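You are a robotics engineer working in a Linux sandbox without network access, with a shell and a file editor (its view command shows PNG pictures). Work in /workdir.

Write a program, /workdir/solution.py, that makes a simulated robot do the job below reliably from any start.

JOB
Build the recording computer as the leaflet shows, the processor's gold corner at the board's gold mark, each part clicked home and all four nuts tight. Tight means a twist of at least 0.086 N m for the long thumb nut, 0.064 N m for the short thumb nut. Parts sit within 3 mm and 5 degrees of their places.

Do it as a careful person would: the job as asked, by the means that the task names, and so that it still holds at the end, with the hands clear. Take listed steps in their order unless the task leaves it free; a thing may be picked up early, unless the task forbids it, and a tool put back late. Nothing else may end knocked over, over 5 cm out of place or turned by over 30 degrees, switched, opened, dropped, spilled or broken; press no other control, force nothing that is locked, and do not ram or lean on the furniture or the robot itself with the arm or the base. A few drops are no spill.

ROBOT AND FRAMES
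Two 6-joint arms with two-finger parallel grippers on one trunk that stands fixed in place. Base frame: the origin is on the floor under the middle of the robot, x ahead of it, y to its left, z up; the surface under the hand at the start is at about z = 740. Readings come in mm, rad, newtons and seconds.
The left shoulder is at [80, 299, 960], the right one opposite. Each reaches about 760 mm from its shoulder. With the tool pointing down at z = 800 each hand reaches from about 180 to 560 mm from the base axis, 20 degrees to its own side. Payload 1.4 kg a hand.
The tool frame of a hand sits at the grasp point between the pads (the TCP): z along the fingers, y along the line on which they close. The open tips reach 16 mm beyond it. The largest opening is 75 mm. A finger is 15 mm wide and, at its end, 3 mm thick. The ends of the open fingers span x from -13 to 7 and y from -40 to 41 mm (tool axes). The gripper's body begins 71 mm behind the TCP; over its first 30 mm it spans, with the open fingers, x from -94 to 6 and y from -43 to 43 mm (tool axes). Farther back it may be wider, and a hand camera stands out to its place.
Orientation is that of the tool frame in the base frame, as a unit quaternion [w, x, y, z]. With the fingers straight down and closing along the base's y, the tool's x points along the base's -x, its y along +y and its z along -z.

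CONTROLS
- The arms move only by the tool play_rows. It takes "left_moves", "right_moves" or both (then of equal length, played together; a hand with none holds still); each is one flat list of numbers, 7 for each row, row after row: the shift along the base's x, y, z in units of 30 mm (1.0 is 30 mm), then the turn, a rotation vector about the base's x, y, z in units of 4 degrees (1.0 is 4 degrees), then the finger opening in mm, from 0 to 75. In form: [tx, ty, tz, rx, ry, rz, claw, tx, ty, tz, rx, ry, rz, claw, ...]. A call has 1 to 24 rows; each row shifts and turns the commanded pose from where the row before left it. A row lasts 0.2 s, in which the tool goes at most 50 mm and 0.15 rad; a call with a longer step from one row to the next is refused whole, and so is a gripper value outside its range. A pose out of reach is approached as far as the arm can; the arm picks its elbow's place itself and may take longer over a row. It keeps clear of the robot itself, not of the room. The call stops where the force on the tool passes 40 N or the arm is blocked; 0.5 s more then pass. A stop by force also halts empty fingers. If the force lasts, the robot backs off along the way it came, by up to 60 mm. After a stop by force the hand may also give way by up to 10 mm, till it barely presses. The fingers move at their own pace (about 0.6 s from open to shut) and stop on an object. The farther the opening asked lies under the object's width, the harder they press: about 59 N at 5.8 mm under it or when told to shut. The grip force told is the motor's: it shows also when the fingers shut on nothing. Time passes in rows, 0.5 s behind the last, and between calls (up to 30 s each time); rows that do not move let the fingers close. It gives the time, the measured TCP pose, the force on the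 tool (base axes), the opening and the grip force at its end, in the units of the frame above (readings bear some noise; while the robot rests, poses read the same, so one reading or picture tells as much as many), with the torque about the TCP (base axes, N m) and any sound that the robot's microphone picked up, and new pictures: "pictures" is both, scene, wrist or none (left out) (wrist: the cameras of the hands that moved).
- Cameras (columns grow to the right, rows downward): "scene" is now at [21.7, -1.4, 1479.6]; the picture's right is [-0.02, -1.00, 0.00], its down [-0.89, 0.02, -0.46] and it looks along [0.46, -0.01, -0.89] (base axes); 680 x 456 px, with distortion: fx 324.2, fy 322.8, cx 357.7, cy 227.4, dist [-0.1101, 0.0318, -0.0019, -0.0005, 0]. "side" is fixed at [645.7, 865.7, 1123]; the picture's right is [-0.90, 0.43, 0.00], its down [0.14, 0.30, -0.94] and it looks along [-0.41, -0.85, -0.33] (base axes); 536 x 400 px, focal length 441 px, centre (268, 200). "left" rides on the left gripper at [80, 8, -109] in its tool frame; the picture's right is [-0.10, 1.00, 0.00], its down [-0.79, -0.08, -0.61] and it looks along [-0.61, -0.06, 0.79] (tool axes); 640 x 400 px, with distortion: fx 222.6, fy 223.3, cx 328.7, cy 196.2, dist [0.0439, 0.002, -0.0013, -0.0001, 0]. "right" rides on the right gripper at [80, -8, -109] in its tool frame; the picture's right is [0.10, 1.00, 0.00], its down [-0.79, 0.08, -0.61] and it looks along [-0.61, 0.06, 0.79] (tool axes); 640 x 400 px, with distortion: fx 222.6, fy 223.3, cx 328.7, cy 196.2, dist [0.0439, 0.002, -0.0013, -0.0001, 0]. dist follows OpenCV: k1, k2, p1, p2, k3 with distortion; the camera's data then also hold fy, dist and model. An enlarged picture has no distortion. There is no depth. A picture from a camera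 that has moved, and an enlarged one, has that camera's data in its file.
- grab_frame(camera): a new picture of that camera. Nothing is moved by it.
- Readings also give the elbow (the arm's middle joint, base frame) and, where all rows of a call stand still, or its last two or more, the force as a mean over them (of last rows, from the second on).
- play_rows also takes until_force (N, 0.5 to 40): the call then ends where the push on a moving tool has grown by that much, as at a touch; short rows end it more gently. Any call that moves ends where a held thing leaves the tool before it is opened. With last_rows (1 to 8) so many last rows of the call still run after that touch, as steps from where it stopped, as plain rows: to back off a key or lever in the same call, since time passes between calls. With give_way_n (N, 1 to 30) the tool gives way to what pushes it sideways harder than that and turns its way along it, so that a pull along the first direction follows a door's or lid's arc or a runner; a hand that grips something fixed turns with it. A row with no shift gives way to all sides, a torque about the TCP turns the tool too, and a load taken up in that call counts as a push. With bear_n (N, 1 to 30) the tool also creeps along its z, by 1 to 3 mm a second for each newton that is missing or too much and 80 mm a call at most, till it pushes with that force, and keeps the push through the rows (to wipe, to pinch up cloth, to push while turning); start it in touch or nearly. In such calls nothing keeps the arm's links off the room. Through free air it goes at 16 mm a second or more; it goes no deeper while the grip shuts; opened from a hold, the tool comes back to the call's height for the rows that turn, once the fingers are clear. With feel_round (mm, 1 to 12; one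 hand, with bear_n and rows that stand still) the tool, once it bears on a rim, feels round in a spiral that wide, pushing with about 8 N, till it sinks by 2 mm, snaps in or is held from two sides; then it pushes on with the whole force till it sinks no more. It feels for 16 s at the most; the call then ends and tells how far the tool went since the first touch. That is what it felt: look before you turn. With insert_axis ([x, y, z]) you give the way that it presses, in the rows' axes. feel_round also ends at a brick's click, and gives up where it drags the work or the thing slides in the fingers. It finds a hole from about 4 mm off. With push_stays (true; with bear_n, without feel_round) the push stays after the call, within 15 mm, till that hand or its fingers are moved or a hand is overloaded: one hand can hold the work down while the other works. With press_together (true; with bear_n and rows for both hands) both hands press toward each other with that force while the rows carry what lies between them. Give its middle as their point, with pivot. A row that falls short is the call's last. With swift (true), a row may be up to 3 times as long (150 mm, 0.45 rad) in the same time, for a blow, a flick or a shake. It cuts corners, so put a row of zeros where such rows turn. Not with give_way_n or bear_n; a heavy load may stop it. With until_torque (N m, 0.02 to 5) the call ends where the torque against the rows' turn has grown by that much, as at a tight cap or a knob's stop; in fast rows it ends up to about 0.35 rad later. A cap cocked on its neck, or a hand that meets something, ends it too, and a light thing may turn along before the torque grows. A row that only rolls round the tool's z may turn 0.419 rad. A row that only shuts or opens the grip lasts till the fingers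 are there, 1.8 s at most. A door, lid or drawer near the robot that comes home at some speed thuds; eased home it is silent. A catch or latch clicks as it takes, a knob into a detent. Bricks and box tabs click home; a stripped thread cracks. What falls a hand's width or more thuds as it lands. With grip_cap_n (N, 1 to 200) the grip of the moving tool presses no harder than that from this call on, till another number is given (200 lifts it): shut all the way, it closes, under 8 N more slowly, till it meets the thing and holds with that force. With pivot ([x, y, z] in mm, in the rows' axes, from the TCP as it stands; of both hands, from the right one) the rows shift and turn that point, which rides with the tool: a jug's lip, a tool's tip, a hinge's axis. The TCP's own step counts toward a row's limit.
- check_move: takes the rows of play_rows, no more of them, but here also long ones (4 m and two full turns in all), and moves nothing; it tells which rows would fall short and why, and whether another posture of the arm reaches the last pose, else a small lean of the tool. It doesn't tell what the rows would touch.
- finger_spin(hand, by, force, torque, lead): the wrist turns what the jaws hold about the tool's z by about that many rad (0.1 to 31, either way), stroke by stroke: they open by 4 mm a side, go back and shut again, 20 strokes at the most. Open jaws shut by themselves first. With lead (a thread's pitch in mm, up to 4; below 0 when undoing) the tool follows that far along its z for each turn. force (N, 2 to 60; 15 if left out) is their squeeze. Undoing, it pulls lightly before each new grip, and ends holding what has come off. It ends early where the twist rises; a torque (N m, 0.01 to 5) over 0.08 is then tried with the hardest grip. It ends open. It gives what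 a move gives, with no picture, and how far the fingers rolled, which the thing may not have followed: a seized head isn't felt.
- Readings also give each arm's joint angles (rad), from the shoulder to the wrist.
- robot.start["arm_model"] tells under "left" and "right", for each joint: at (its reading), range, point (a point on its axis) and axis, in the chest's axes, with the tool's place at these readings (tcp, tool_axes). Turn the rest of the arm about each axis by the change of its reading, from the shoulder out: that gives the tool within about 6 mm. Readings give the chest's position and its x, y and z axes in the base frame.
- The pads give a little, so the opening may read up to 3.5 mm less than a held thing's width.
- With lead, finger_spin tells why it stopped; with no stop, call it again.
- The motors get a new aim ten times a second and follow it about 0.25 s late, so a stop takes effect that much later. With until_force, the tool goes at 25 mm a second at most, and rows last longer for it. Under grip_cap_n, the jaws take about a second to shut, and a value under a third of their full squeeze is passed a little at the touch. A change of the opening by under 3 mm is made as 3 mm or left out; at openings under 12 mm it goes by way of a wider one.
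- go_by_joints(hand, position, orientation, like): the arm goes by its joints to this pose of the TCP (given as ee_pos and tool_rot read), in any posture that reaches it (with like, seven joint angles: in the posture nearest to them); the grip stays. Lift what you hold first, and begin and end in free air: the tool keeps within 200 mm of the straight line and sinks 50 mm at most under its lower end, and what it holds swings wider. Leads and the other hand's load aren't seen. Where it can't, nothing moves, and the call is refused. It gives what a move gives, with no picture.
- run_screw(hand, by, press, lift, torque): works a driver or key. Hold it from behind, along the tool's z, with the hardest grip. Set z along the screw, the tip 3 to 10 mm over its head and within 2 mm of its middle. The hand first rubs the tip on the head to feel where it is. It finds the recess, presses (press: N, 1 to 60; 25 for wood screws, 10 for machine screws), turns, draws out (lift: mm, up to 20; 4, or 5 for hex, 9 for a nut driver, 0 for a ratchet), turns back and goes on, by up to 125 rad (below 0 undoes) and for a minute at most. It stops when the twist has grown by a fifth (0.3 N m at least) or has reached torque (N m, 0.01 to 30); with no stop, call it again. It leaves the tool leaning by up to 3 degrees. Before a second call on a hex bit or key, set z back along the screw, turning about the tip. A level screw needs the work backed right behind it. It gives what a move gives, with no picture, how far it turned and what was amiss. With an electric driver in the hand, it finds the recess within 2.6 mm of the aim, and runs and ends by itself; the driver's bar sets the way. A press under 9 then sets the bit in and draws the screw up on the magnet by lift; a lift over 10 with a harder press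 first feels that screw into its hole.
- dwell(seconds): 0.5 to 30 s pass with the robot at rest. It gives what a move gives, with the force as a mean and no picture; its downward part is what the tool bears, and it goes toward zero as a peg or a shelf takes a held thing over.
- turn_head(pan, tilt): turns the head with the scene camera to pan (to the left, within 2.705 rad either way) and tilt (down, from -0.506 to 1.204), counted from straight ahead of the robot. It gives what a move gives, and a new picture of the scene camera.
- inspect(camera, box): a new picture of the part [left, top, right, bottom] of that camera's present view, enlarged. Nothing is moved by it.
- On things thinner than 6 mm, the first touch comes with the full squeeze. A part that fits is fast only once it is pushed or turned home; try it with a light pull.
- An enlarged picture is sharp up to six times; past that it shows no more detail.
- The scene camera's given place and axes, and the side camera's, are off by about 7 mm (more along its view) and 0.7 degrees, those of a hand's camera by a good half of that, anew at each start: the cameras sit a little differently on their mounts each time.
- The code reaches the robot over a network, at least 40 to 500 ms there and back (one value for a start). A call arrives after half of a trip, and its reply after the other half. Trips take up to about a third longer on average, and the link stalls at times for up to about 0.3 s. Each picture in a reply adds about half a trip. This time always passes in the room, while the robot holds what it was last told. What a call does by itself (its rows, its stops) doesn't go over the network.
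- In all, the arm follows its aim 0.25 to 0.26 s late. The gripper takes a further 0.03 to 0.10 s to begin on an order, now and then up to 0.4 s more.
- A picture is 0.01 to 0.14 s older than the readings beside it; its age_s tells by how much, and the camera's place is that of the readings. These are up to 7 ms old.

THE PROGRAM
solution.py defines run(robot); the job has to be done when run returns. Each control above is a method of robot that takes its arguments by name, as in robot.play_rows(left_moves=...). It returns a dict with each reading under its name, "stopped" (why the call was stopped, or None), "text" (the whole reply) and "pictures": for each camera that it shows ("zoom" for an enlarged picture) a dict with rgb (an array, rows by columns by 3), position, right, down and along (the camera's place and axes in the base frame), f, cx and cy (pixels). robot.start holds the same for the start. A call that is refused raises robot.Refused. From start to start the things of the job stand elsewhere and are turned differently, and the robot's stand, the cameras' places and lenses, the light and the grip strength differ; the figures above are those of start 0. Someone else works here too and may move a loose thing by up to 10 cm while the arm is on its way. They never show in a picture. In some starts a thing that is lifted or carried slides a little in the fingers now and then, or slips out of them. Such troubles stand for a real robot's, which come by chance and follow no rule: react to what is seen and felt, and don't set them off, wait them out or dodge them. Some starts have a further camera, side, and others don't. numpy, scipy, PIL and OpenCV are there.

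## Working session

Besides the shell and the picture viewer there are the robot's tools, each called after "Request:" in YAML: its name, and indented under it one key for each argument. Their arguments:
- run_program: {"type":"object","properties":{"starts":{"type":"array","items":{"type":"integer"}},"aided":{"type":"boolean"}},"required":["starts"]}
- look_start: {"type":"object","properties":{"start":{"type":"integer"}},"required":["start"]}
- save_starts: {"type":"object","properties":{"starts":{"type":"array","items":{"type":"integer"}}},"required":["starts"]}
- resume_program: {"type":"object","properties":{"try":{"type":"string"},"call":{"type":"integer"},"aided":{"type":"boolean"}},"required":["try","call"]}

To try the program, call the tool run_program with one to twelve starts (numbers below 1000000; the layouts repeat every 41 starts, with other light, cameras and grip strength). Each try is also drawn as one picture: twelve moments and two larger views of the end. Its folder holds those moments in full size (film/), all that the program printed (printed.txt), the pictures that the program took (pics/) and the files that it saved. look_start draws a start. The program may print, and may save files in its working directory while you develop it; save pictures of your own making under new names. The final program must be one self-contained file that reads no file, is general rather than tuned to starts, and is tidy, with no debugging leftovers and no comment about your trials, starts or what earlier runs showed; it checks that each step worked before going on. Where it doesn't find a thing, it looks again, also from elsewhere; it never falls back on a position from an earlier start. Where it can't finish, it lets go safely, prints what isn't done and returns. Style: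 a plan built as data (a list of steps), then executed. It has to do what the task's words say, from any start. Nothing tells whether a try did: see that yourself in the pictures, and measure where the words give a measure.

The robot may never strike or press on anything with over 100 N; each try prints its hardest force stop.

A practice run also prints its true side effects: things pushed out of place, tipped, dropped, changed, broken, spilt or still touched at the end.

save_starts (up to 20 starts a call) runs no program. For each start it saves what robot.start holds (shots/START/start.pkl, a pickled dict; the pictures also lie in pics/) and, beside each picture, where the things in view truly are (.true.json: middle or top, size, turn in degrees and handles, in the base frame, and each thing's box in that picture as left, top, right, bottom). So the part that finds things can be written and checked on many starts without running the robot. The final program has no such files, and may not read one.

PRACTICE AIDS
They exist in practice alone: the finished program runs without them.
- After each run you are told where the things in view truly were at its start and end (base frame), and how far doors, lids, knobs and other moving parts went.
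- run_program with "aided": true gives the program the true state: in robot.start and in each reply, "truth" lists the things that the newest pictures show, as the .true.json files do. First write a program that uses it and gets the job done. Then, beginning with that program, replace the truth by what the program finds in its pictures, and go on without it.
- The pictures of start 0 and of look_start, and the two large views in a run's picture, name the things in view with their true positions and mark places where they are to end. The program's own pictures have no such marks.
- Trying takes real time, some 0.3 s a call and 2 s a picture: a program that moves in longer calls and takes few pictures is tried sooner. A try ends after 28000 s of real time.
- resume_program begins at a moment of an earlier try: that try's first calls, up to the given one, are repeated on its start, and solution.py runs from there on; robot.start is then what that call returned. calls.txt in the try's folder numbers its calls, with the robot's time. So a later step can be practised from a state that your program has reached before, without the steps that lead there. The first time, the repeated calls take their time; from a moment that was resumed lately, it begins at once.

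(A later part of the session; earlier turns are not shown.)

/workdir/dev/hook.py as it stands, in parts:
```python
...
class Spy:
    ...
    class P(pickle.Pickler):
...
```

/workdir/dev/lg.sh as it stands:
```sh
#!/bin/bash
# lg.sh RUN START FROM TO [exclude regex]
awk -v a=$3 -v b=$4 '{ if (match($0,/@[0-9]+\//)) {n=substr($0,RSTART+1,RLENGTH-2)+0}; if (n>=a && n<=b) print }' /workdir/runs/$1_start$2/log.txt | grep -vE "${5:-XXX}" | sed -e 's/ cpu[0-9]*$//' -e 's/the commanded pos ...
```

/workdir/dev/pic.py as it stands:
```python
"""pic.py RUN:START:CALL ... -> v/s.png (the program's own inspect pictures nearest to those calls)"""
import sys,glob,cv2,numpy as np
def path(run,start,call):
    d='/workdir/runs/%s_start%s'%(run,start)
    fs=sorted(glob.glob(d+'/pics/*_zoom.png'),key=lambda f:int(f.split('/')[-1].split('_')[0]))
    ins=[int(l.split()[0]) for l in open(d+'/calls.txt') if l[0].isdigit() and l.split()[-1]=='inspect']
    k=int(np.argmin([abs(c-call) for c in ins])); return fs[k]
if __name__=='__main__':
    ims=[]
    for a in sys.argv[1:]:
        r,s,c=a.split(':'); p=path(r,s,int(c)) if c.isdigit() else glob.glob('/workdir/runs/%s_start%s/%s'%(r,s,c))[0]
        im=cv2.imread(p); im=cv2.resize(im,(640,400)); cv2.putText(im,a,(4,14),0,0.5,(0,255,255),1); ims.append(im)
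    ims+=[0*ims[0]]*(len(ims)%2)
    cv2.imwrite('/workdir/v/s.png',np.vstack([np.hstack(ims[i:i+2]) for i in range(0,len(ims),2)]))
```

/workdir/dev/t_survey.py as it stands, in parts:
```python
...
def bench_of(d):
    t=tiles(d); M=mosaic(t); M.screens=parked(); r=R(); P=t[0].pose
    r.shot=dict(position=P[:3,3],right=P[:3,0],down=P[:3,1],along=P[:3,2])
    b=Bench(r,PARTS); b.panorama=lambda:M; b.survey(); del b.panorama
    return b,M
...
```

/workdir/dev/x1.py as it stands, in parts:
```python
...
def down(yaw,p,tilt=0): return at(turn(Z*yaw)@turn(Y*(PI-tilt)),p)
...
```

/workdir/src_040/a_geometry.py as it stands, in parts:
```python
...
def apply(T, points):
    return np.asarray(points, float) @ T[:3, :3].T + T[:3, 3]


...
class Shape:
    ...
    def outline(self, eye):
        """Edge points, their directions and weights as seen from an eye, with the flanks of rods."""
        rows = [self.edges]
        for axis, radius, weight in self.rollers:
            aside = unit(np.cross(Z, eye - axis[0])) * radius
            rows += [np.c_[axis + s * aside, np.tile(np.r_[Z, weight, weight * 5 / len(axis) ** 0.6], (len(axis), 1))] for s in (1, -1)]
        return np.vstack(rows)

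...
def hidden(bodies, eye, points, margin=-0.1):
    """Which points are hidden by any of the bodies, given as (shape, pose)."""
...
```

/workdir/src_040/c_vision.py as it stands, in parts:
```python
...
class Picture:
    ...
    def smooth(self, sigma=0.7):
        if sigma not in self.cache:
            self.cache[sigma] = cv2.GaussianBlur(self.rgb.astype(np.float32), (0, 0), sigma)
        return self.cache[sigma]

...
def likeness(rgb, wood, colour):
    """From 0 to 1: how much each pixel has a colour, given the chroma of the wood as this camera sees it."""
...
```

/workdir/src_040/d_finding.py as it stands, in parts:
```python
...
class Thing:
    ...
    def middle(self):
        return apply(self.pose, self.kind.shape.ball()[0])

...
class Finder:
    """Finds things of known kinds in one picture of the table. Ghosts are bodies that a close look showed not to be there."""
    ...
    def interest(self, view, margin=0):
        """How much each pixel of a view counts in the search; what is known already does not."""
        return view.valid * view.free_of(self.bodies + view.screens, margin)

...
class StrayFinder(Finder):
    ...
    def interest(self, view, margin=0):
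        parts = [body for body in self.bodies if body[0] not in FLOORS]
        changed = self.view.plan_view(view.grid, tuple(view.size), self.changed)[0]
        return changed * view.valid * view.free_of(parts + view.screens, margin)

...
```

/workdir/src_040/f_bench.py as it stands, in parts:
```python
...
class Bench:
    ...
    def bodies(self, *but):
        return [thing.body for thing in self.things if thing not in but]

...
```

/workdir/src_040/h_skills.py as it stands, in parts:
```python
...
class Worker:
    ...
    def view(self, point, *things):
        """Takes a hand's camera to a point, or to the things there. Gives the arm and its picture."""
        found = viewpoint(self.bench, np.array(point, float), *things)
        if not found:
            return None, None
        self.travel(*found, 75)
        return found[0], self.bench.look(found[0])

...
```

```bash
cd /workdir/dev; ls ../runs/040_start37 | grep -E "^o1(2[5-9]|30)" | tr '\n' ' '; python pic.py 040:37:'o1259_*hold.jpg' 040:37:1258 040:37:1257 040:37:'film/*10*' 2>&1 | tail -1; ls ../runs/040_start37/film | head -20; python tab.py 040 37 all | tail -4 | cut -c1-200;  W=200 ./lg.sh 040 37 1160 1234 "look|frame|hold" | cut -c1-160 | head -30
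```

```text
o1254_8hold.jpg o1260_0hold.jpg o1260_9hold.jpg o1267_1hold.jpg o1267_2hold.jpg o1274_3hold.jpg o1274_4hold.jpg o1281_5hold.jpg o1281_6hold.jpg o1288_7hold.jpg o1288_8hold.jpg o1294_0hold.jpg o1294_9hold.jpg o1300_1hold.jpg IndexError: list index out of range
00_0s.png
01_65s.png
02_159s.png
03_236s.png
04_365s.png
05_514s.png
06_790s.png
07_1096s.png
08_1358s.png
09_1596s.png
10_1971s.png
11_2294s.png
===== click in drive 1 @1185/2080
route 3.0 ['r0', 'r0'] @1185/2080
 travel left 24 [ 215. 560. 1000.] tilt 9 @1185/2080
 travel right 35 [ 571.2 -282.5 877. ] tilt 0 @1186/2110
 sight drive [((0.65), (0.66))] 5 [0.0 -0.1 0.3|1.3 -0.6 -0.1]
 sight drive [((0.61), (0.68))] 5 [-1.3 0.3 -0.1|-1.0 -2.4 -0.7]
 approach 58 75.0 [ 0.3 -0.3 0.9] [0.0 -0.2 -0.2|1.1 0.3 2.3]
 grip right 68.9 70 F [0.5 0.5 0.3] [-0.0 0.0 0.2|0.1 0.3 -0.4] @1199/2130
 travel right 29 [370.6 -14.1 862.1] tilt 1 @1202/2132
 views 0.62 [-0.0 -0.0 0.0|-0.0 0.2 0.1]
 miss 11.48 [-0.7 0.2 -0.7|3.0 1.5 26.2]
 views 0.72 [-0.1 -0.1 0.0|0.1 0.2 0.3]
 miss 1.52 [0.3 -0.4 -0.0|0.7 -0.9 -0.0]
 lower h 16.0 F [0.9 1.1 0.7] [-0.5 0. -0.1] [-0.4 0.1 -0.1|-0.0 0.3 16.0] @1222/2159
 lower h 4.0 F [ 0.1 1.7 -0.3] [ 0.2 0.1 -0.2] [-0.4 0.1 -0.1|-0.2 -0.1 4.0] @1223/2161
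 press 3 [3.5 3.2 2.1] [0.3 0.2 0.1] [-0.2 -0.1 -0.0|-0.6 0.4 0.9]
 press 6 [3.4 3.5 3. ] [-0.5 0.2 -0.2] [-0.2 -0.1 0.0|-0.4 1.3 0.6]
 press 9 [ 0.9 -0.1 6.7] [-0.1 0.5 0.4] [-0.2 0.3 -0.1|-0.5 1.5 -0.3]
 press 12 [-5.2 -3.7 7.6] [ 3.8 -4.4 0.7] [-0.4 0.5 -0.1|-0.6 0.2 -2.0] heard: snap
 views 0.72 [-0.1 -0.0 -0.0|-0.1 0.3 0.1]
 measure 0.76 [-0.3 -0.2 -0.2|0.4 -0.3 -1.4]
```

```bash
cd /workdir/dev; python pic.py 040:37:o1260_0hold.jpg 040:37:o1260_9hold.jpg 040:37:o1274_3hold.jpg 040:37:o1274_4hold.jpg; sed -n 1,94p ../src/b_models.py
```

```text
from a_geometry import *


# ---------------------------------------------------------------- the robot's own shapes

def pm(half, middle=0.0):
    return middle - half, middle + half


def finger_shape(side):
    """One finger, its inner face at y = 0."""
    shape = Shape(3.0)
    levels = ((16, -5, 3, 1.8), (3, -17, 5.1, 3), (-11, -33, 7.6, 4.6), (-35, -56, 17, 16), (-60, -92, 25, 26), (-70, -85, 25, 26))
    for pair in zip(levels, levels[1:]):
        shape.solid([(x, side * y, z) for z, back, thick, heel in pair for x, y in ((6.3, 0), (back, 0), (6.3, thick), (back, heel))])
    return shape


def finger_outline(opening):
    """The edges of both fingers that the hand's camera sees."""
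    shape = Shape(1.0)
    outer = ((3.06, 14.4), (4.93, 3.9), (6.5, -5.1), (7.6, -11.1), (10.06, -17.1), (13.4, -25.1))
    inner = ((6.3, 16), (-4.6, 16), (-7.7, 12.9), (-16.7, 2.9), (-23, -7.1))
    for side in (1, -1):
        y = side * opening / 2
        for chain in ([(6.3, y + side * t, z) for t, z in outer], [(x, y, z) for x, z in inner]):
            for a, b in zip(chain, chain[1:]):
                shape.line(a, b)
        shape.line((6.3, y + side * 0.4, 16), (6.3, y + side * 2.4, 16), 4)
    return shape


FINGERS = {side: finger_shape(side) for side in (1, -1)}
PALM = (Shape(8.0).box((-96, 8), pm(44), (-87, -58)).rod(-44, 0, 34, (-200, -85)).box((-94, -70), pm(16), (-118, -87))
        .box((-20, 70), pm(10), (-135, -114))
        .solid(apply(shift(81, 0, -121.5) @ turn(Y * rad(-37.5)), list(itertools.product(pm(14), pm(22), pm(14))))))
WRIST_SHAPE = Shape(8.0).box(pm(45), pm(40), (-114, -29)).solid(
    [(x, 36 * np.cos(a), 36 * np.sin(a)) for x in (-102, -30) for a in (np.arange(8) + 0.5) * PI / 4])
FOREARM_SHAPE = Shape(15.0).rod(0, 0, 48, (-35, 280))
UPPER_ARM_SHAPE = Shape(15.0).rod(0, 0, 32, (0, 264))
TRUNK = Shape(15.0).box((-100, 164.5), pm(432), (797.5, 861)).box((-100, 115), pm(250), (600, 800))
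TABLE_TOP = Shape(400.0).box((0, 1200), pm(1000), (TABLE - 200, TABLE))


def finger_bodies(tool, opening):
    return [(shape, tool @ shift(y=side * opening / 2)) for side, shape in FINGERS.items()]


def hand_bodies(tool, opening):
    return finger_bodies(tool, opening) + [(PALM, tool)]


def lift_for(tool, body, way=Z):
    """How far the tool has to back off along a way for its fingertips to be clear of a body."""
    tips = apply(tool, [(6.3, 0, 16), (-5, 0, 16), (-17, 0, 3)])
    return max((apply(body[1], body[0].wire) @ way).max() - (tips @ way).min() + 4, 12)


# ---------------------------------------------------------------- the frame with its board; z = 0 is the table

BOARD_TOP = 26.4
MEMORY_SLOTS = [(x, 41.8) for x in (-82, 82, -104, 104)]
STUDS = [(x, 50) for x in (-52, 52)]
POSTS = [(-141, -58.2), (-141, -103.1)]
BAYS = [(145, 30), (173, 30)]


def frame_shape():
    shape = Shape(4.0).box((-156, 192), pm(130), (8.6, 12.6), foot=0.3).box(pm(122), pm(122), (24.8, BOARD_TOP), foot=0.3)

    def socket(xs, ys, top):
        shape.box(xs, ys, (BOARD_TOP, top), foot=0.5)

    for x, y in MEMORY_SLOTS:
        socket(pm(3.47, x), pm(71, y), 32.4)
    socket((-110.5, -19.5), pm(4.04, -58), 37.4)
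    socket((-110.5, -83), pm(4.04, -103), 37.4)
    socket(pm(14, 82), pm(14, -82), 31.4)
    socket(pm(23.5), pm(23.5, 50), 31.4)
    for x, y in itertools.product((-18.5, 18.5), (31.5, 68.5)):
        shape.box(pm(5, x), pm(5, y), (31.4, 34.4), 0, 0, 0)
    for x, y in STUDS:
        shape.rod(x, y, 3.6, (BOARD_TOP, 40), 0.3, 0.3, 0).rod(x, y, 2, (40, 57), 0.3, 0.3, 0)
    for x, y in POSTS:
        shape.rod(x, y, 4.6, (12.6, 91.3), 0.5, 0.3, 0).rod(x, y, 2, (91.3, 102), 0.5, 0.3, 0)
    for x, y in BAYS:
        shape.box(pm(8.1, x), pm(39.8, y), (12.6, 32.6))
    shape.box(pm(42), (84, 106), (BOARD_TOP, 37), 0, 0, 0)
    shape.paint("green", (-60, 60), (-115, -15), BOARD_TOP).paint("green", (-68, -30), (20, 80), BOARD_TOP, 3)
    return shape.paint("grey", (128, 186), (-124, -50), 12.6).paint("grey", (-152, -130), (-30, 124), 12.6)


FRAME_BULK = Shape(12.0).box((-156, 192), pm(130), (-40, 12.6)).box(pm(122), pm(122), (-40, BOARD_TOP))
```

View /workdir/v/s.png

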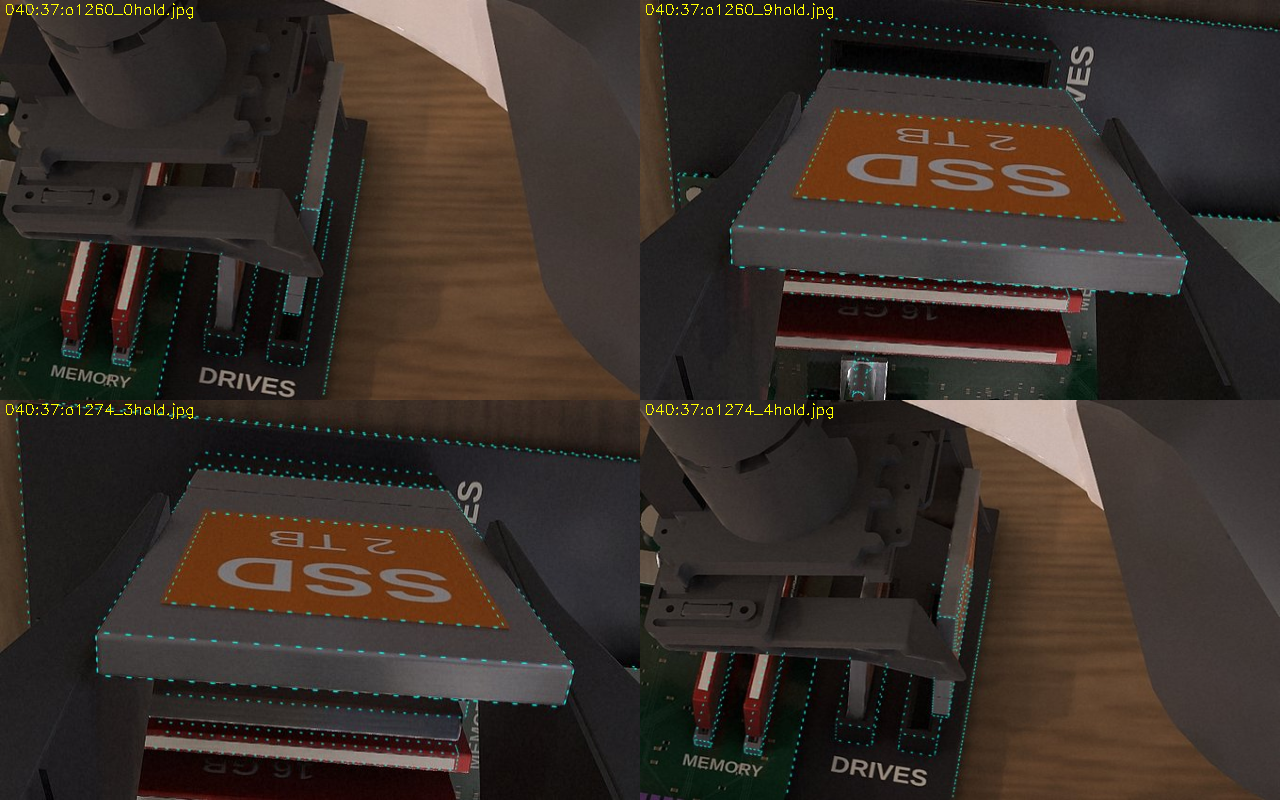

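```bash
cd /workdir; grep -n "def fold" -A22 src/a_geometry.py src/e_arm.py | cut -d- -f3- | head -40; grep -n "def room_of" -A8 src/*.py | cut -d- -f3-; tail -6 runs/040_start27/plays.txt; ls runs/040_start27/pics | tail -3; cat runs/040_start27/log.txt | tail -12 | cut -c1-200; python - <<'EOF'
import re
for l in open('/workdir/runs/040_start27/calls.txt').readlines()[62:70]: print(l.strip()[:200])
EOF
```

```text
src/e_arm.py:53:def fold(side, q, T):
    """The gap (mm) between the hand and its own upper arm."""
    out = np.stack([np.cos(q[..., :1]), side * np.sin(q[..., :1]), 0 * q[..., :1]], -1)
    along = out * np.sin(q[..., 1, None, None]) + Z * np.cos(q[..., 1, None, None])
    points = HAND_CORNERS @ np.swapaxes(T[..., :3, :3], -1, -2) + T[..., None, :3, 3] - (60, -300 * side, 960) - 20 * out
    return norm(points - along * np.clip((points * along).sum(-1, keepdims=True), -60, UPPER_ARM), axis=-1).min(-1) - 45


def gravity(side, q):
    """The torque (N m) of the arm's own weight at each joint."""
    places, T = joint_places(side, q), tool_pose(side, q)
    centres = np.vstack([(places[:3] + places[1:]) / 2, places[3], apply(T, (-42, 0, -95))])
    weights = 0.00981 * np.array([1.47, 0.98, 0.47, 0.4, 0.9])
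    pitch = np.array([-side * np.sin(q[0]), np.cos(q[0]), 0])
    hinges = [pitch, pitch, pitch, side * np.cross(pitch, unit(places[3] - places[2])), side * T[:3, 2]]
    levers = [weights[k:] @ (centres[k:] - places[min(k, 3)]) for k in range(5)]
    return np.r_[0, (np.cross(levers, -Z) * hinges).sum(1)]


class Calibration:
    """A Kalman filter on how the true pose of a tool differs from the pose that is read.

    Its state holds six values each for the arm's base, the joints' offsets, their sag, the tool,
src/e_arm.py:45:def room_of(q):
    """How far joint angles are from the limits and the singular poses, even if the arm has to stretch a few mm more."""
    half = (q[..., 2] - ELBOW_BEND) / 2
    stretch = half - np.arccos(np.minimum(np.cos(half) + 0.007, 1))
    return np.min([np.minimum(q - LOWEST, HIGHEST - q).min(-1), HIGHEST[3] - q[..., 3] - stretch,
                   1.2 - abs(q[..., 4] - PI / 2), 1.4 * half - 0.105], axis=0)


def fold(side, q, T):
64 122 l r15 [0.1 -0.2 -0.2|0.3 0.3 -1.5] F[2, 4, 1] w75.0
65 127 r r24 [0.1 -0.1 0.0|1.0 -0.5 -0.9] F[1, -2, 2] w75.0
66 129 r r5 [-0.2 -0.1 0.4|1.4 -0.9 0.2] F[-1, 0, -1] w75.0
67 130 r r1 [0.1 0.1 0.0|0.7 -0.4 -0.2] F[-1, 2, 0] w75.0
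68 135 r r24 [0.1 -0.1 0.0|-0.5 0.6 -0.6] F[-1, 3, -2] w75.0
69 137 r r5 [-0.1 0.1 0.2|-0.0 -0.5 -0.2] F[-2, 2, -1] w75.0
067_zoom.png
071_zoom.json
071_zoom.png
 travel right 8 [ 330. -330.  950.] tilt 0 @53/76 cpu62
  look right 1.8 5 205 True [0.3 -0.0 -0.6|-0.7 -0.5 0.2]
 travel right 14 [ 215. -560. 1000.] tilt 9 @55/79 cpu62
 travel left 21 [235.5 360.4 904.9] tilt 0 @56/83 cpu63
  look left 3.1 9 139 True [-0.2 0.0 0.1|-0.1 -0.3 0.7]
  sight sound card [((0.72), (0.74))] 9.1 [0.4 1.4 0.1|-1.8 0.1 -0.0]
 travel left 46 [ 250.5 -199.2  841.6] tilt 40 @59/88 cpu64
  look left 5.0 15 54 True [0.2 0.0 -0.3|-0.7 0.9 -3.9]
 travel left 39 [ 215.  560. 1000.] tilt 9 @62/100 cpu77
 travel right 29 [ 211.5 -288.1  935. ] tilt 0 @64/122 cpu77
  drift [-0.1 -0.3 2.0|3.0 -2.5 2.4] [-1.1 -0.5 -0.6] out of reach
 travel right 29 [ 215. -560. 1000.] tilt 9 @67/130 cpu77
63 117.9 s play_rows
64 121.5 s play_rows
65 127.1 s play_rows
66 128.7 s play_rows
67 129.5 s play_rows
68 135.1 s play_rows
69 136.7 s play_rows
```

```bash
cd /workdir; W=200 dev/lg.sh 040 23 344 432 "look" | cut -c1-210 | head -50; W=200 dev/lg.sh 040 32 297 397 "look" | cut -c1-210 | head -50
```

```text
===== screw on long nut 1 @344/718
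route inf @344/718
 travel left 26 [ 215. 560. 1000.] tilt 9 @344/718
 travel right 30 [ 649.9 -272.1 811.6] tilt 40 @346/731
 sight long nut [((-0.0), (0.11)), ((0.14), (0.17))] 10 [1.5 -0.7 -3.2|-8.1 -0.1 10.0]
 stray long nut []
 seek long nut
TROUBLE Astray the long nut is not as it was seen @351/739
 travel right 30 [ 215. -560. 1000.] tilt 9 @351/739
 brink -0.00 212.0
 stray long nut [(0.41), (0.4), (0.39), (0.38), (0.35), (0.42)] ((0.42), array([304.8, 150.5, 785.6]), array([ 1. , 0. , -0.3]), (33.50819306803544))
 stray graphics card [(0.15), (0.21), (0.18), (0.1), (0.14), (0.18)] ((0.23), array([454.6, 104.2, 781.6]), array([-0. , -0.8, -0.6]), (17.862963030731066))
survey [('long nut', (0.42)), ('pin board', (0.29))] missing [] @379/751
route 8.7 ['l36', 'l8', 'l37', 'l45'] @379/751
 travel left 31 [318.2 155.7 832.8] tilt 36 @380/751
 sight long nut [((0.42), (0.48))] 33.50819306803544 [-4.0 -2.6 11.1|2.5 5.4 -5.6]
 sight long nut [((0.41), (0.46))] 33.50819306803544 [-0.5 4.6 -0.4|0.7 0.5 -1.7]
 approach 21 28 [-0.1 0.1 1.2] [-0.2 0.3 0.7|-0.4 0.5 0.9]
 grip left 0.0 20 F [0.4 0.4 0. ] [-0.1 0.0 0.0|0.3 0.5 -0.4] @392/818
TROUBLE Astray the long nut was not caught @394/821
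 travel left 33 [ 215. 560. 1000.] tilt 9 @394/821
 brink -0.00 212.0
survey [('pin board', (0.29))] missing [] @422/829
route 3.8 ['l35', 'l45', 'l0', 'l0'] @422/829
 travel left 25 [329.9 166.5 824.5] tilt 35 @423/829
 sight long nut [((0.6), (0.72))] 33.50819306803544 [0.5 7.9 -7.1|-10.2 -4.4 -9.5]
TROUBLE Trouble the long nut needs another grasp @427/864
route inf @427/864
TROUBLE Trouble the long nut cannot be brought to its place as it lies @427/864
FAILED screw on long nut 1 @427/864
 travel left 25 [ 215. 560. 1000.] tilt 9 @427/864
===== bring the frame into easy reach @430/886
 frame 0.83 [-0.0 0.0 0.0|0.4 0.2 -0.0]
draw 182.13252143742525 492.8381814080162 36.12911133105371 False @431/886
===== click in the fan @432/888
route 1.4 ['r30', 'r30'] @432/888
 travel right 35 [ 558. -225.9 795.8] tilt 30 @432/888
 sight fan [((0.89), (0.89))] 0.0 [-0.1 0.1 0.0|0.5 0.1 -0.4]
 sight fan [((0.88), (0.89))] 0.0 [0.0 -0.0 -0.0|-0.1 0.3 0.1]
 approach 15 64 [-7.9 -0.1 1.7] [0.1 0.0 0.1|-0.6 1.3 1.8]
===== screw on long nut 1 @297/615
route 3.0 ['r30', 'r30'] @297/615
 travel left 27 [ 215. 560. 1000.] tilt 9 @297/615
 travel right 20 [ 196.9 -349.5 819. ] tilt 30 @299/629
 sight long nut [((0.33), (0.41)), ((0.2), (0.33))] 0 [0.1 0.1 -0.0|5.3 -9.5 -0.0]
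 stray long nut [(0.18), (0.19), (0.22), (0.17), (0.19), (0.25)] ((0.25), array([ 147.3, -320.2, 773. ]), array([0., 0., 1.]), 10)
 seek long nut
TROUBLE Astray the long nut is not as it was seen @302/634
 travel right 20 [ 215. -560. 1000.] tilt 9 @302/634
 brink 0.00 212.0
 stray long nut [(0.37), (0.32), (0.29), (0.27), (0.36), (0.24)] ((0.45), array([302.6, 116.7, 776.8]), array([ 1. , -0. , 0.1]), (23.62532352441258))
survey [('long nut', (0.45)), ('card rack', (0.43))] missing [] @329/655
route 4.0 ['r53', 'r45', 'l0', 'l0'] @329/655
 travel right 43 [301.7 91.7 816.1] tilt 53 @330/655
 sight long nut [((0.36), (0.38))] 23.62532352441258 [-0.1 0.0 -0.2|1.0 0.2 -2.6]
 sight long nut [((0.24), (0.31))] 23.62532352441258 [-4.9 -0.9 11.0|-5.2 -6.0 -4.6]
 stray long nut [(0.61), (0.33), (0.61), (0.5), (0.61), (0.47)] ((0.61), array([314.8, 83.1, 785.3]), array([ 0. , 0.1, -1. ]), (21.826636488641157))
 seek long nut ((0.61), '[-80.4 -71.1 71.2|11.1 -58.5 -17.7]')
TROUBLE Astray the long nut is not as it was seen @335/708
 travel right 45 [ 215. -560. 1000.] tilt 9 @335/708
 brink 0.00 212.0
 stray long nut [(0.32), (0.26), (0.37), (0.25), (0.28), (0.29)] ((0.38), array([300.4, 117.2, 772.6]), array([ 1. , -0. , -0.1]), (23.84000432023754))
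survey [('card rack', (0.43))] missing [] @363/739
route inf @363/739
 travel right 22 [ 493.1 -328.9 847.4] tilt 20 @363/739
 sight long nut [((0.24), (0.26)), ((0.25), (0.28))] 10 [-2.3 1.0 -0.3|-9.7 5.1 10.0]
 stray long nut [(0.38)] ((0.38), array([ 508.1, -181.1, 758.6]), array([ 1. , 0. , -0.1]), 10)
 seek long nut
TROUBLE Astray the long nut is not as it was seen @367/787
 travel right 22 [ 215. -560. 1000.] tilt 9 @367/787
 brink 0.00 212.0
 stray long nut [(0.37), (0.37), (0.28), (0.24), (0.37), (0.32)] ((0.37), array([ 457. , -189.2, 765. ]), array([ 1., 0., -0.]), (15.458026587358972))
survey [('long nut', (0.53)), ('card rack', (0.44))] missing [] @394/800
route inf @394/800
TROUBLE Trouble the long nut cannot be brought to its place as it lies @394/800
FAILED screw on long nut 1 @394/800
===== bring the frame into easy reach @395/845
 frame 0.76 [-0.0 -0.0 -0.0|0.2 0.1 -0.0]
draw 203.7516067153486 356.2214226867609 35.965942841690094 False @396/845
===== click in the fan @397/847
route 0.4 ['l15', 'l15'] @397/847
 travel left 39 [504.3 9.9 796.7] tilt 15 @397/847
 sight fan [((0.89), (0.9))] 0.0 [0.0 -0.1 -0.1|0.2 0.3 -0.1]
 sight fan [((0.87), (0.87))] 0.0 [0.0 -0.0 0.0|-0.0 0.1 0.1]
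 approach 14 64 [-3. 1.9 0.7] [-0.2 -0.0 0.4|0.5 -0.5 1.1]
```

```bash
cd /workdir; for s in 32 23; do W=200 dev/lg.sh 040 $s 25 100 "look" | cut -c1-210 | head -32; ls runs/040_start$s/*search* | tr '\n' ' '; done; cd dev;  python pic.py 040:32:'o00*survey.jpg' 040:23:'o00*survey.jpg' 040:27:'o00*survey.jpg' 040:27:'o00*search.jpg'
```

```text
survey [('card rack', (0.5))] missing ['short nut', 'short nut'] @30/9
 travel left 13 [330. 330. 950.] tilt 0 @30/9
 travel left 10 [420. 400. 930.] tilt 17 @36/58
 travel left 12 [360. 200. 930.] tilt 0 @38/64
 travel left 8 [330. 330. 950.] tilt 0 @40/69
 travel left 13 [ 215. 560. 1000.] tilt 9 @42/73
 travel right 13 [ 330. -330. 950.] tilt 0 @43/78
 travel right 10 [ 420. -400. 930.] tilt 17 @49/84
 travel right 12 [ 360. -200. 930.] tilt 0 @51/90
 travel right 8 [ 330. -330. 950.] tilt 0 @53/94
 travel right 13 [ 215. -560. 1000.] tilt 9 @55/98
 travel left 38 [ 250.5 -199.2 841.6] tilt 40 @56/102
 travel left 2 [ 242.6 -200.1 823.5] tilt 40 @59/112
 sight short nut [((0.6), (0.62)), ((0.63), (0.63))] 10 [-0.6 -1.1 -3.0|-0.2 -1.0 -0.0]
 travel left 38 [ 215. 560. 1000.] tilt 9 @62/116
 travel right 26 [ 208.1 -314.1 935.1] tilt 0 @64/127
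 sight short nut [((0.54), (0.68)), ((0.65), (0.69))] 10 [-0.3 -0.7 -2.1|-1.9 -5.1 0.0]
===== seat the processor @69/138
route 1.9 ['r15', 'r15'] @69/138
 travel right 40 [ 464.7 -183. 815.3] tilt 15 @69/138
 sight processor [((0.83), (0.83))] 26 [0.4 -0.1 0.3|-0.0 0.2 0.3]
 sight processor [((0.82), (0.84))] 26 [0.1 -0.1 0.1|-0.3 0.0 0.1]
 approach 12 48 [0.4 0.4 1.1] [-0.0 -0.1 0.2|0.4 -0.4 0.9]
 grip right 37.8 40 F [1.4 0. 2.4] [-0.0 -0.0 0.3|-0.3 0.0 0.4] @85/170
 hold 0.83 0.83 [-0.0 0.2 0.1|0.3 -0.0 -0.5] [0.0 0.5 0.2|0.5 -0.0 -0.9]
 frame 0.77 [-0.0 -0.0 -0.0|0.2 0.2 -0.0]
 travel right 27 [360.5 122.7 823.6] tilt 15 @88/171
 views 0.76 [-0.1 0.0 -0.0|0.0 0.0 0.5]
 hold 0.79 0.79 [-0.1 0.8 0.2|0.6 -0.1 -1.1] [-0.1 1.1 0.3|0.7 -0.1 -1.4]
 miss 10.96 [0.1 0.9 0.1|-1.6 -0.1 26.8]
 views 0.72 [-0.1 -0.0 -0.1|-0.1 -0.0 0.7]
 hold 0.76 0.76 [-0.0 0.6 0.2|-0.0 0.0 -0.2] [-0.0 0.7 0.2|0.0 0.0 -0.2]
runs/040_start32/d0059_search.pkl runs/040_start32/o0059_2search.jpg survey [('graphics card', (0.48))] missing [] @30/11
 travel left 13 [330. 330. 950.] tilt 0 @30/11
 travel left 10 [420. 400. 930.] tilt 17 @36/61
 travel left 12 [360. 200. 930.] tilt 0 @38/67
 travel left 8 [330. 330. 950.] tilt 0 @40/72
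 travel left 13 [ 215. 560. 1000.] tilt 9 @42/75
 travel right 13 [ 330. -330. 950.] tilt 0 @43/80
 travel right 11 [ 420. -400. 930.] tilt 17 @49/87
 travel right 12 [ 360. -200. 930.] tilt 0 @51/93
 travel right 8 [ 330. -330. 950.] tilt 0 @53/97
 travel right 12 [ 215. -560. 1000.] tilt 9 @55/100
 travel left 33 [584.6 194.7 857.8] tilt 20 @56/105
 sight graphics card [((0.22), (0.4))] 0 [-2.6 8.2 -4.9|2.0 -21.3 4.6]
 seek graphics card ((0.58), '[-4.3 -8.6 -10.7|-3.7 -20.4 18.5]')
===== seat the processor @61/120
route 2.9 ['r0', 'r0', 'r0', 'r0'] @61/120
 travel left 33 [ 215. 560. 1000.] tilt 9 @61/120
 travel right 23 [ 419.4 -273.9 814. ] tilt 0 @63/136
 sight processor [((0.84), (0.84))] 26 [0.0 -0.2 0.1|-0.1 0.4 -0.1]
 sight processor [((0.85), (0.86))] 26 [-0.0 -0.0 0.1|-0.1 0.1 -0.2]
 approach 12 54 [-2.2 -0.7 1.4] [0.1 -0.2 -0.3|0.8 -0.7 0.5]
 grip right 38.9 40 F [-2.2 0.2 0.3] [0.0 -0.1 -0.4|1.0 -0.1 -0.3] @76/156
 hold 0.80 0.81 [-0.1 0.0 -0.1|-0.2 0.1 -1.1] [-0.1 0.4 -0.1|0.2 -0.0 -1.6]
 travel right 38 [ 280. -300.3 786.6] tilt 0 @78/157
 hold 0.83 0.85 [-0.2 -0.2 -0.0|0.1 0.1 -1.3] [-0.1 -0.2 0.0|0.4 -0.0 -1.8]
 travel right 20 [ 280. -299.3 789.5] tilt 0 @87/177
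 sight processor [((0.76), (0.77))] 0.0 [0.1 0.0 -0.0|-0.9 1.2 0.2]
 sight processor [((0.75), (0.76))] 0.0 [-0.2 0.1 0.1|0.0 -0.1 -0.4]
 approach 12 54 [-0.1 0.5 0.9] [0.2 0.2 -0.1|-0.0 -0.1 -0.1]
 grip right 37.8 40 F [0.2 0.4 0.2] [0.2 -0.1 -0.1|-0.4 -0.4 -0.3] @98/196
 hold 0.77 0.79 [0.0 0.0 -0.2|-1.1 -0.1 -0.1] [0.0 0.7 -0.2|-0.8 -0.2 -0.6]
 frame 0.83 [-0.0 0.0 0.0|0.3 0.3 -0.0]ls: cannot access 'runs/040_start23/*search*': No such file or directory
```

View /workdir/v/s.png

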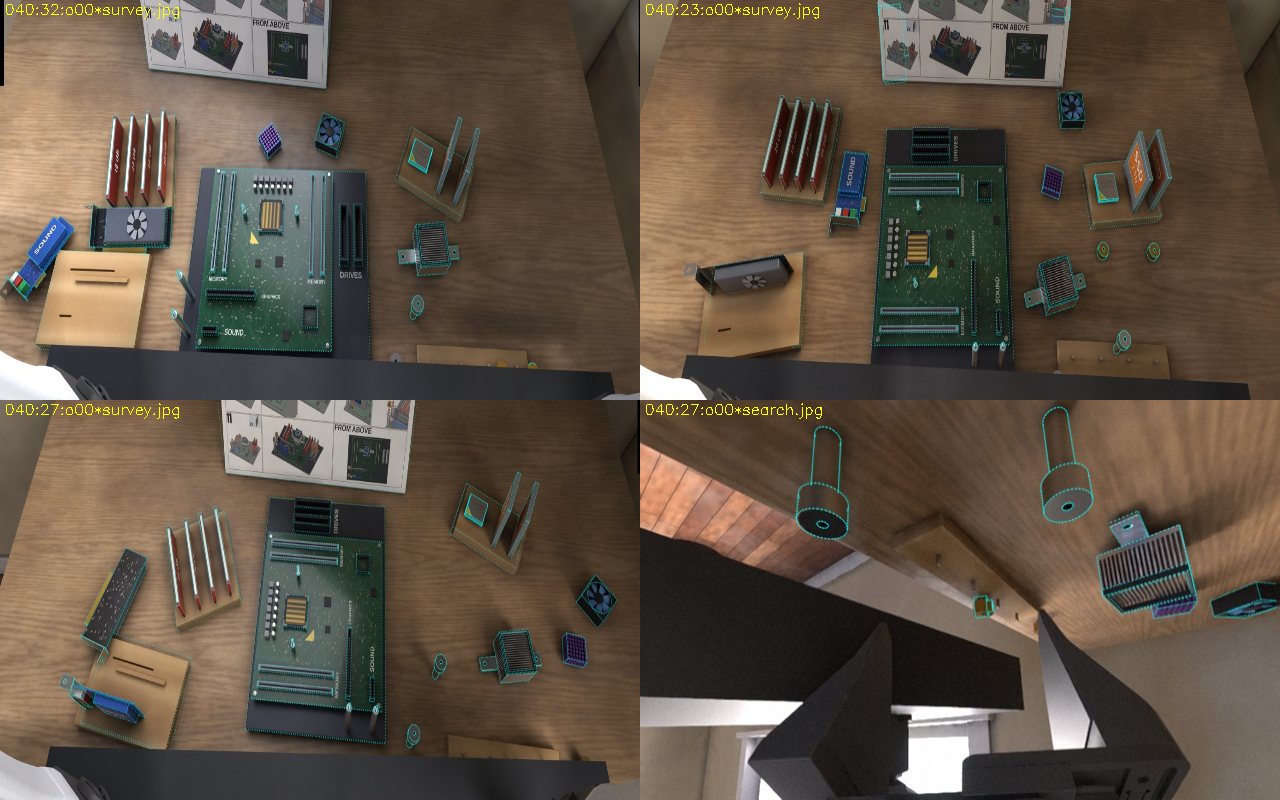

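```bash
cd /workdir; grep -n "^def \|^class " src/c_vision.py; sed -n '/^def fit/,/^def recognise/p' src/c_vision.py; cat dev/t_survey.py
```

```text
6:def camera_pose(shot):
11:class Picture:
106:def mosaic(tiles):
125:def sample(image, pixels):
134:def rigid_slopes(points, pivot):
141:def spread(degrees, mm):
146:def spread_in(frame, pose, degrees, mm):
155:def texture(rgb, sigma):
161:class Chart:
237:def locate(picture, charts, bodies, reach, degrees, mm):
275:def contrast(change, level):
282:def visible_edges(picture, shape, pose, bodies):
294:def edge_offsets(picture, points, tangents, reach):
317:def fit(shape, pose, pictures, bodies, prior, reaches=(3, 1.5, 0.8), guess=None):
351:def chroma(rgb):
356:def likeness(rgb, wood, colour):
366:def edge_field(picture, blur):
378:def hunt(picture, wood, shape, poses, radius, cell, interest):
417:def recognise(pictures, shape, pose, bodies, prior):
451:def colour_share(picture, wood, shape, pose, bodies):
def fit(shape, pose, pictures, bodies, prior, reaches=(3, 1.5, 0.8), guess=None):
    """Moves a shape onto its edges. Gives the pose, the share of its edges that were found, and the information."""
    guess = pose if guess is None else guess
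    share, information = 0.0, prior
    for reach in reaches:
        seen = [(p, *visible_edges(p, shape, pose, bodies)[1:]) for p in pictures]
        seen = [(p, apply(inv(pose), points), tangents, weights) for p, points, tangents, weights in seen if len(points) > 3]
        if not seen:
            return pose, 0.0, prior
        for _ in range(3):
            columns = []
            for picture, local, tangents, weights in seen:
                points = apply(pose, local)
                ways, offsets, clear = edge_offsets(picture, points, tangents, reach)
                J = np.einsum("ni,nij->nj", ways, rigid_slopes(points, pose[:3, 3]))
                columns.append((J, offsets, clear, weights, picture.grain(points) + 0.15))
            J, offsets, clear, weights, grain = (np.concatenate(c) for c in zip(*columns))
            step = np.zeros(6)
            for scale in (0.8, 0.5, 0.3, 0.3):
                scale = np.maximum(scale * reach, 0.7 * grain)
                trust = weights * clear / (1 + ((offsets - J @ step) / scale) ** 2) ** 2 / (grain + 0.3 * scale) ** 2
                information = J.T @ (J * trust[:, None]) + prior
                step = np.linalg.solve(information, J.T @ (trust * offsets) + prior @ step_to(pose, guess))
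            pose = nudged(pose, step)
            share = (weights * clear * np.exp(-((offsets - J @ step) / (1.3 * grain)) ** 2)).sum() / weights.sum()
    return pose, share, information


# ---------------------------------------------------------------- searching for shapes

HUES = {"red": (-8, 26, 0.35), "orange": (-53, 15, 0.5), "gold": (-82, 16, 0.5), "green": (186, 28, 0.17),
        "blue": (130, 26, 0.38), "purple": (67, 25, 0.35)}


def chroma(rgb):
    light = np.log(rgb.astype(np.float32) + 4)
    return light[..., ::2] - light[..., 1:2]


def likeness(rgb, wood, colour):
    """From 0 to 1: how much each pixel has a colour, given the chroma of the wood as this camera sees it."""
    a, b = np.moveaxis(chroma(rgb) - np.float32(wood), -1, 0)
    if colour == "grey":
        return np.clip((0.77 * b - 0.64 * a - 0.07) / 0.1, 0, 1) * np.clip((0.3 - np.hypot(a + 0.2, b - 0.25)) / 0.08, 0, 1)
    hue, width, least = HUES[colour]
    off = abs((np.degrees(np.arctan2(b - 0.14, a + 0.12)) - hue + 180) % 360 - 180)
    return np.clip((width - off) / 5 + 0.5, 0, 1) * np.clip((np.hypot(a + 0.12, b - 0.14) - least) / 0.1, 0, 1)


def edge_field(picture, blur):
    """At each pixel, how clearly an edge runs nearby, as a vector at twice the edge's angle."""
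    image = picture.smooth(0.8)
    level = image.mean(2, keepdims=True) + 20
    changes = [cv2.Sobel(image, -1, dx, 1 - dx) / level / 4 for dx in (1, 0)]
    gx, gy = (np.dstack([g.mean(2), 2 * (g - g.mean(2, keepdims=True))]) for g in changes)
    xx, yy, xy = (gx * gx).sum(2), (gy * gy).sum(2), (gx * gy).sum(2)
    field = np.dstack([yy - xx, -2 * xy]) / (xx + yy + 0.13 ** 2)[..., None]
    field = cv2.GaussianBlur(field, (0, 0), blur) * max(1.0, 1.1 * blur)
    return field / np.maximum(norm(field, axis=2, keepdims=True), 1)


def hunt(picture, wood, shape, poses, radius, cell, interest):
    """Slides the shape, in each of the poses, over the table by up to a radius. Gives (score, pose), best first.

    interest tells for a view how much each pixel counts.
    """
    middle, size = shape.ball()
    x, y, z = apply(poses[0], middle)
    half = int(size * norm(picture.eye - (x, y, z)) / (picture.eye[2] - z) / cell) + 3
    reach = (half + 0.5) * cell + radius
    view = picture.from_above(pm(reach, x), pm(reach, y), z, cell)
    if view is None:
        return []
    layers = np.dstack([edge_field(view, 1.0)] + [likeness(view.smooth(), wood, colour) for colour in shape.spots])
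    layers = (layers * interest(view)[..., None]).astype(np.float32)
    corner = view.project([x, y, z]) - half
    found = []
    for pose in poses:
        stamp = np.zeros((2 * half + 1, 2 * half + 1, layers.shape[2]), np.float32)

        def mark(points, layer, values):
            u, v = np.clip(np.round(view.project(points) - corner), 0, 2 * half).astype(int).T
            np.add.at(stamp, (v, u, layer), values)

        eye = apply(inv(pose), view.eye)
        rows = shape.outline(eye)
        rows = rows[~shape.hides(eye, rows[:, :3])]
        points = apply(pose, rows[:, :3])
        along = unit(view.project(points + rows[:, 3:6] @ pose[:3, :3].T) - view.project(points))
        weights = rows[:, 6] / rows[:, 6].sum()
        mark(points, 0, weights * (along[:, 0] ** 2 - along[:, 1] ** 2))
        mark(points, 1, weights * 2 * along[:, 0] * along[:, 1])
        for layer, spots in enumerate(shape.spots.values(), 2):
            spots = spots[~shape.hides(eye, spots)]
            mark(apply(pose, spots), layer, 0.5 / len(shape.spots) / max(len(spots), 1))
        _, score, _, place = cv2.minMaxLoc(cv2.matchTemplate(layers, stamp, cv2.TM_CCORR))
        found.append((score, shift(*(place - corner) * [cell, -cell]) @ pose))
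    return sorted(found, key=lambda entry: -entry[0])


def recognise(pictures, shape, pose, bodies, prior):
"""t_survey.py RUN:START ... : first survey from a run's pictures"""
from hook import *
from i_job import *
import json,re
NAMES={'frame':'open computer frame','fan':'cooling fan','long nut':'long thumb nut','short nut':'short thumb nut'}
def tiles(d):
    fs=sorted(glob.glob(d+'/pics/*_zoom.json'),key=lambda f:int(f.split('/')[-1].split('_')[0])); out=[]
    for f in fs:
        j=json.load(open(f))
        if j['position'][2]<1300: break
        out.append(Picture(cv2.imread(f[:-5]+'.png')[...,::-1].copy(),j['f'],(j['cx'],j['cy']),camera_pose(j)))
    return out
def truth(d):
    T={}
    for l in open(d+'/truth.txt'):
        if int(l.split()[0])>8: break
        for e in l.split(' ',1)[1].strip().split('; '):
            m=re.match(r'(.*) \[(.*)\] y(\S+) t(\S+)',e); T[(m[1],m[2])]=(m[1],np.array(eval(m[2])),m[3],m[4])
    return list(T.values())
class Fake:
    def __init__(s): s.start=pickle.load(open('/workdir/shots/0/start.pkl','rb'))
def parked():
    rig=Rig(Fake())
    for a in rig.arms: a.calibration.q=joints_for(a.side,Worker.parking(a))
    return Bench(rig,[]).screens()
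class R:
    arms=[]
    def call(s,*a,**k): return {'pictures':{'scene':s.shot}}
def bench_of(d):
    t=tiles(d); M=mosaic(t); M.screens=parked(); r=R(); P=t[0].pose
    r.shot=dict(position=P[:3,3],right=P[:3,0],down=P[:3,1],along=P[:3,2])
    b=Bench(r,PARTS); b.panorama=lambda:M; b.survey(); del b.panorama
    return b,M
if __name__=='__main__':
  ims=[]
  for a in sys.argv[1:]:
    run,s=a.split(':'); d='/workdir/runs/%s_start%s'%(run,s); t0=time.time(); b,M=bench_of(d); tr=truth(d); out=[]
    off=np.r_[[t for t in tr if 'frame' in t[0]][0][1][:2]-apply(b.frame.pose,[18,0,0])[:2],0]
    for x in b.things[1:]:
        k=x.kind; c=[t for t in tr if t[0]==NAMES.get(k.name,k.name)]; e=''
        if c:
            t=min(c,key=lambda t:norm(x.middle+off-t[1])); dd=norm(x.middle+off-t[1]); tilt=np.degrees(np.arccos(np.clip(x.pose[2,2],-1,1)))
            if (dd>17 and not(k is DRIVE and 30<dd<42)) or abs(tilt-float(t[3]))>6: e=' ERR(%.0f,%.0f/%s at %s)'%(dd,tilt,t[3],x.middle.round())
        if e or 0<x.score<0.55 or k is LONG_NUT: out.append('%s %.2f%s'%(k.name,x.score,e))
    print(s,'%.0fs'%(time.time()-t0),[k.name for k in b.missing()],', '.join(out),flush=True)
    pickle.dump([(x.kind.name,x.pose,x.kind.rests.index(x.rest) if x.rest in x.kind.rests else 0) for x in b.things],open('found%d.pkl'%(int(s)%41),'wb'))
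    c=M.cut(np.array([[130,-600,740],[130,-120,740],[480,-120,740],[480,-600,740]]),0.7); ims.append(cv2.resize(draw(c,b.bodies()),(480,400)))
  ims=ims[:6]; ims+=[0*ims[0]]*(-len(ims)%3); cv2.imwrite('/workdir/v/s%s.png'%os.environ.get('O',''),np.vstack([np.hstack(ims[i:i+3]) for i in range(0,len(ims),3)])[...,::-1])
```

```bash
cd /workdir/dev; (O=1 python t_survey.py 040:23 040:27 040:31 040:32 040:33 040:34 > /tmp/a.txt 2>&1 &  O=2 python t_survey.py 040:35 040:36 040:37 040:38 040:39 040:40 > /tmp/b.txt 2>&1; wait); cat /tmp/a.txt /tmp/b.txt | cut -c1-260; sed -n '/^def visible_edges/,/^def edge_offsets/p' ../src/c_vision.py; sed -n '/^def colour_share/,$p' ../src/c_vision.py
```

```text
23 51s [] graphics card 0.49 ERR(468,84/1 at [674. 194. 758.]), long nut 0.86, long nut 0.76 ERR(547,83/0 at [ 753. -213.  748.])
27 51s ['short nut', 'short nut'] sound card 0.55, long nut 0.77, long nut 0.79
31 24s [] short nut 0.52, long nut 0.79, long nut 0.77, card rack 0.26
32 47s ['short nut', 'short nut'] long nut 0.79, long nut 0.93 ERR(205,0/0 at [ 176. -349.  763.]), card rack 0.50
33 47s [] short nut 0.52, long nut 0.82, long nut 0.77
34 23s [] long nut 0.79, long nut 0.73
35 45s [] long nut 0.80, long nut 0.79
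36 22s [] long nut 0.78, long nut 0.77
37 55s [] sound card 0.53, long nut 0.83, long nut 0.80
38 26s [] long nut 0.76, long nut 0.81, card rack 0.31
39 26s ['short nut'] long nut 0.83, long nut 0.83
40 62s [] sound card 0.54, long nut 0.79, long nut 0.66, pin board 0.29
def visible_edges(picture, shape, pose, bodies):
    """Indices into the shape's outline, points, directions and weights of the edges that the picture should show."""
    rows = shape.outline(apply(inv(pose), picture.eye))
    points, tangents = apply(pose, rows[:, :3]), rows[:, 3:6] @ pose[:3, :3].T
    keep = np.flatnonzero(picture.inside(picture.project(points))
                          & (abs((tangents * unit(points - picture.eye)).sum(1)) < 0.95))
    keep = keep[~hidden([(shape, pose)], picture.eye, points[keep])]
    keep = keep[~hidden(bodies, picture.eye, points[keep])]
    keep = keep[~hidden(picture.screens, picture.eye, points[keep], 0.5)]
    return keep, points[keep], tangents[keep], rows[keep, 7]


def edge_offsets(picture, points, tangents, reach):
def colour_share(picture, wood, shape, pose, bodies):
    """How well the picture shows the shape's colours where they should be."""
    shares = []
    for colour, spots in shape.spots.items():
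        points = apply(pose, spots)
        points = points[picture.inside(picture.project(points))]
        points = points[~hidden([(shape, pose)] + bodies + picture.screens, picture.eye, points)]
        if len(points) > 2:
            shares.append(likeness(sample(picture.smooth(), picture.project(points)), wood, colour).mean())
    return np.mean(shares) if shares else 0.5
```

```bash
cd /workdir/dev; cat > x.py <<'EOF'
from t_survey import *
import d_finding
old=Finder.near
def near(self,kind,seed,*a,**k):
    r=old(self,kind,seed,*a,**k)
    if kind in (GRAPHICS,): print(kind.name,seed.round(),r and (round(r.score,2),r.middle.round(),r.rest.down.round(1)))
    return r
Finder.near=near
b,M=bench_of('/workdir/runs/040_start23')
for t in b.things[1:]:
    s,T=t.body; rows=s.outline(apply(inv(T),M.eye)); P=apply(T,rows[:,:3]); k=~hidden([t.body],M.eye,P)
    h=hidden(b.bodies(t)+M.screens,M.eye,P[k]); print(t.kind.name,round(t.score,2),t.middle.round(),'shown %.2f'%np.average(~h,weights=rows[k,7]))
f=Finder(M,b.bodies()[:3])
ev=likeness(f.view.smooth(), f.wood, 'grey')
cv2.imwrite('/workdir/v/s.png',np.hstack([f.view.rgb[...,::-1],np.dstack([ev*255]*3),np.dstack([np.clip(f.corners*1000,0,255)]*3),np.dstack([f.interest(f.view,2)*255]*3)]).astype(np.uint8))
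EOF
python x.py
```

```text
graphics card [670. 172. 740.] (np.float64(0.49), array([674., 194., 758.]), array([-0., -1., -0.]))
graphics card [ 284. -156.  740.] (np.float64(0.24), array([ 281., -133.,  759.]), array([-0., -1., -0.]))
graphics card [752. 156. 740.] (np.float64(0.42), array([678., 197., 756.]), array([-0., -1., -0.]))
graphics card [684.  90. 740.] (np.float64(0.37), array([706., 141., 780.]), array([-0., -0., -1.]))
graphics card [664. 162. 740.] (np.float64(0.46), array([676., 196., 757.]), array([-0., -1., -0.]))
graphics card [684.  82. 740.] (np.float64(0.37), array([706., 141., 780.]), array([-0., -0., -1.]))
graphics card [ 274. -140.  740.] (np.float64(0.23), array([ 283., -152.,  762.]), array([-0., -1., -0.]))
graphics card [670. 172. 740.] (np.float64(0.43), array([672., 196., 756.]), array([-0. , -1. , -0.3]))
graphics card [ 284. -156.  740.] (np.float64(0.21), array([ 281., -137.,  759.]), array([ 0. ,  1. , -0.3]))
graphics card [752. 156. 740.] (np.float64(0.43), array([672., 196., 756.]), array([-0. , -1. , -0.3]))
graphics card [684.  90. 740.] (np.float64(0.43), array([674., 112., 757.]), array([-0. , -1. , -0.3]))
graphics card [664. 162. 740.] (np.float64(0.43), array([672., 196., 756.]), array([-0. , -1. , -0.3]))
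graphics card [684.  82. 740.] (np.float64(0.43), array([673., 109., 756.]), array([-0. , -1. , -0.3]))
graphics card [ 274. -140.  740.] (np.float64(0.17), array([ 284., -156.,  764.]), array([ 0. ,  1. , -0.3]))
leaflet 0.0 [711. -40. 899.] shown 1.00Traceback (most recent call last):
  File "/workdir/dev/x.py", line 12, in <module>
    h=hidden(b.bodies(t)+M.screens,M.eye,P[k]); print(t.kind.name,round(t.score,2),t.middle.round(),'shown %.2f'%np.average(~h,weights=rows[k,7]))
                                                                                                                 ~~~~~~~~~~^^^^^^^^^^^^^^^^^^^^^^
    raise ZeroDivisionError(
        "Weights sum to zero, can't be normalized")
ZeroDivisionError: Weights sum to zero, can't be normalized
```

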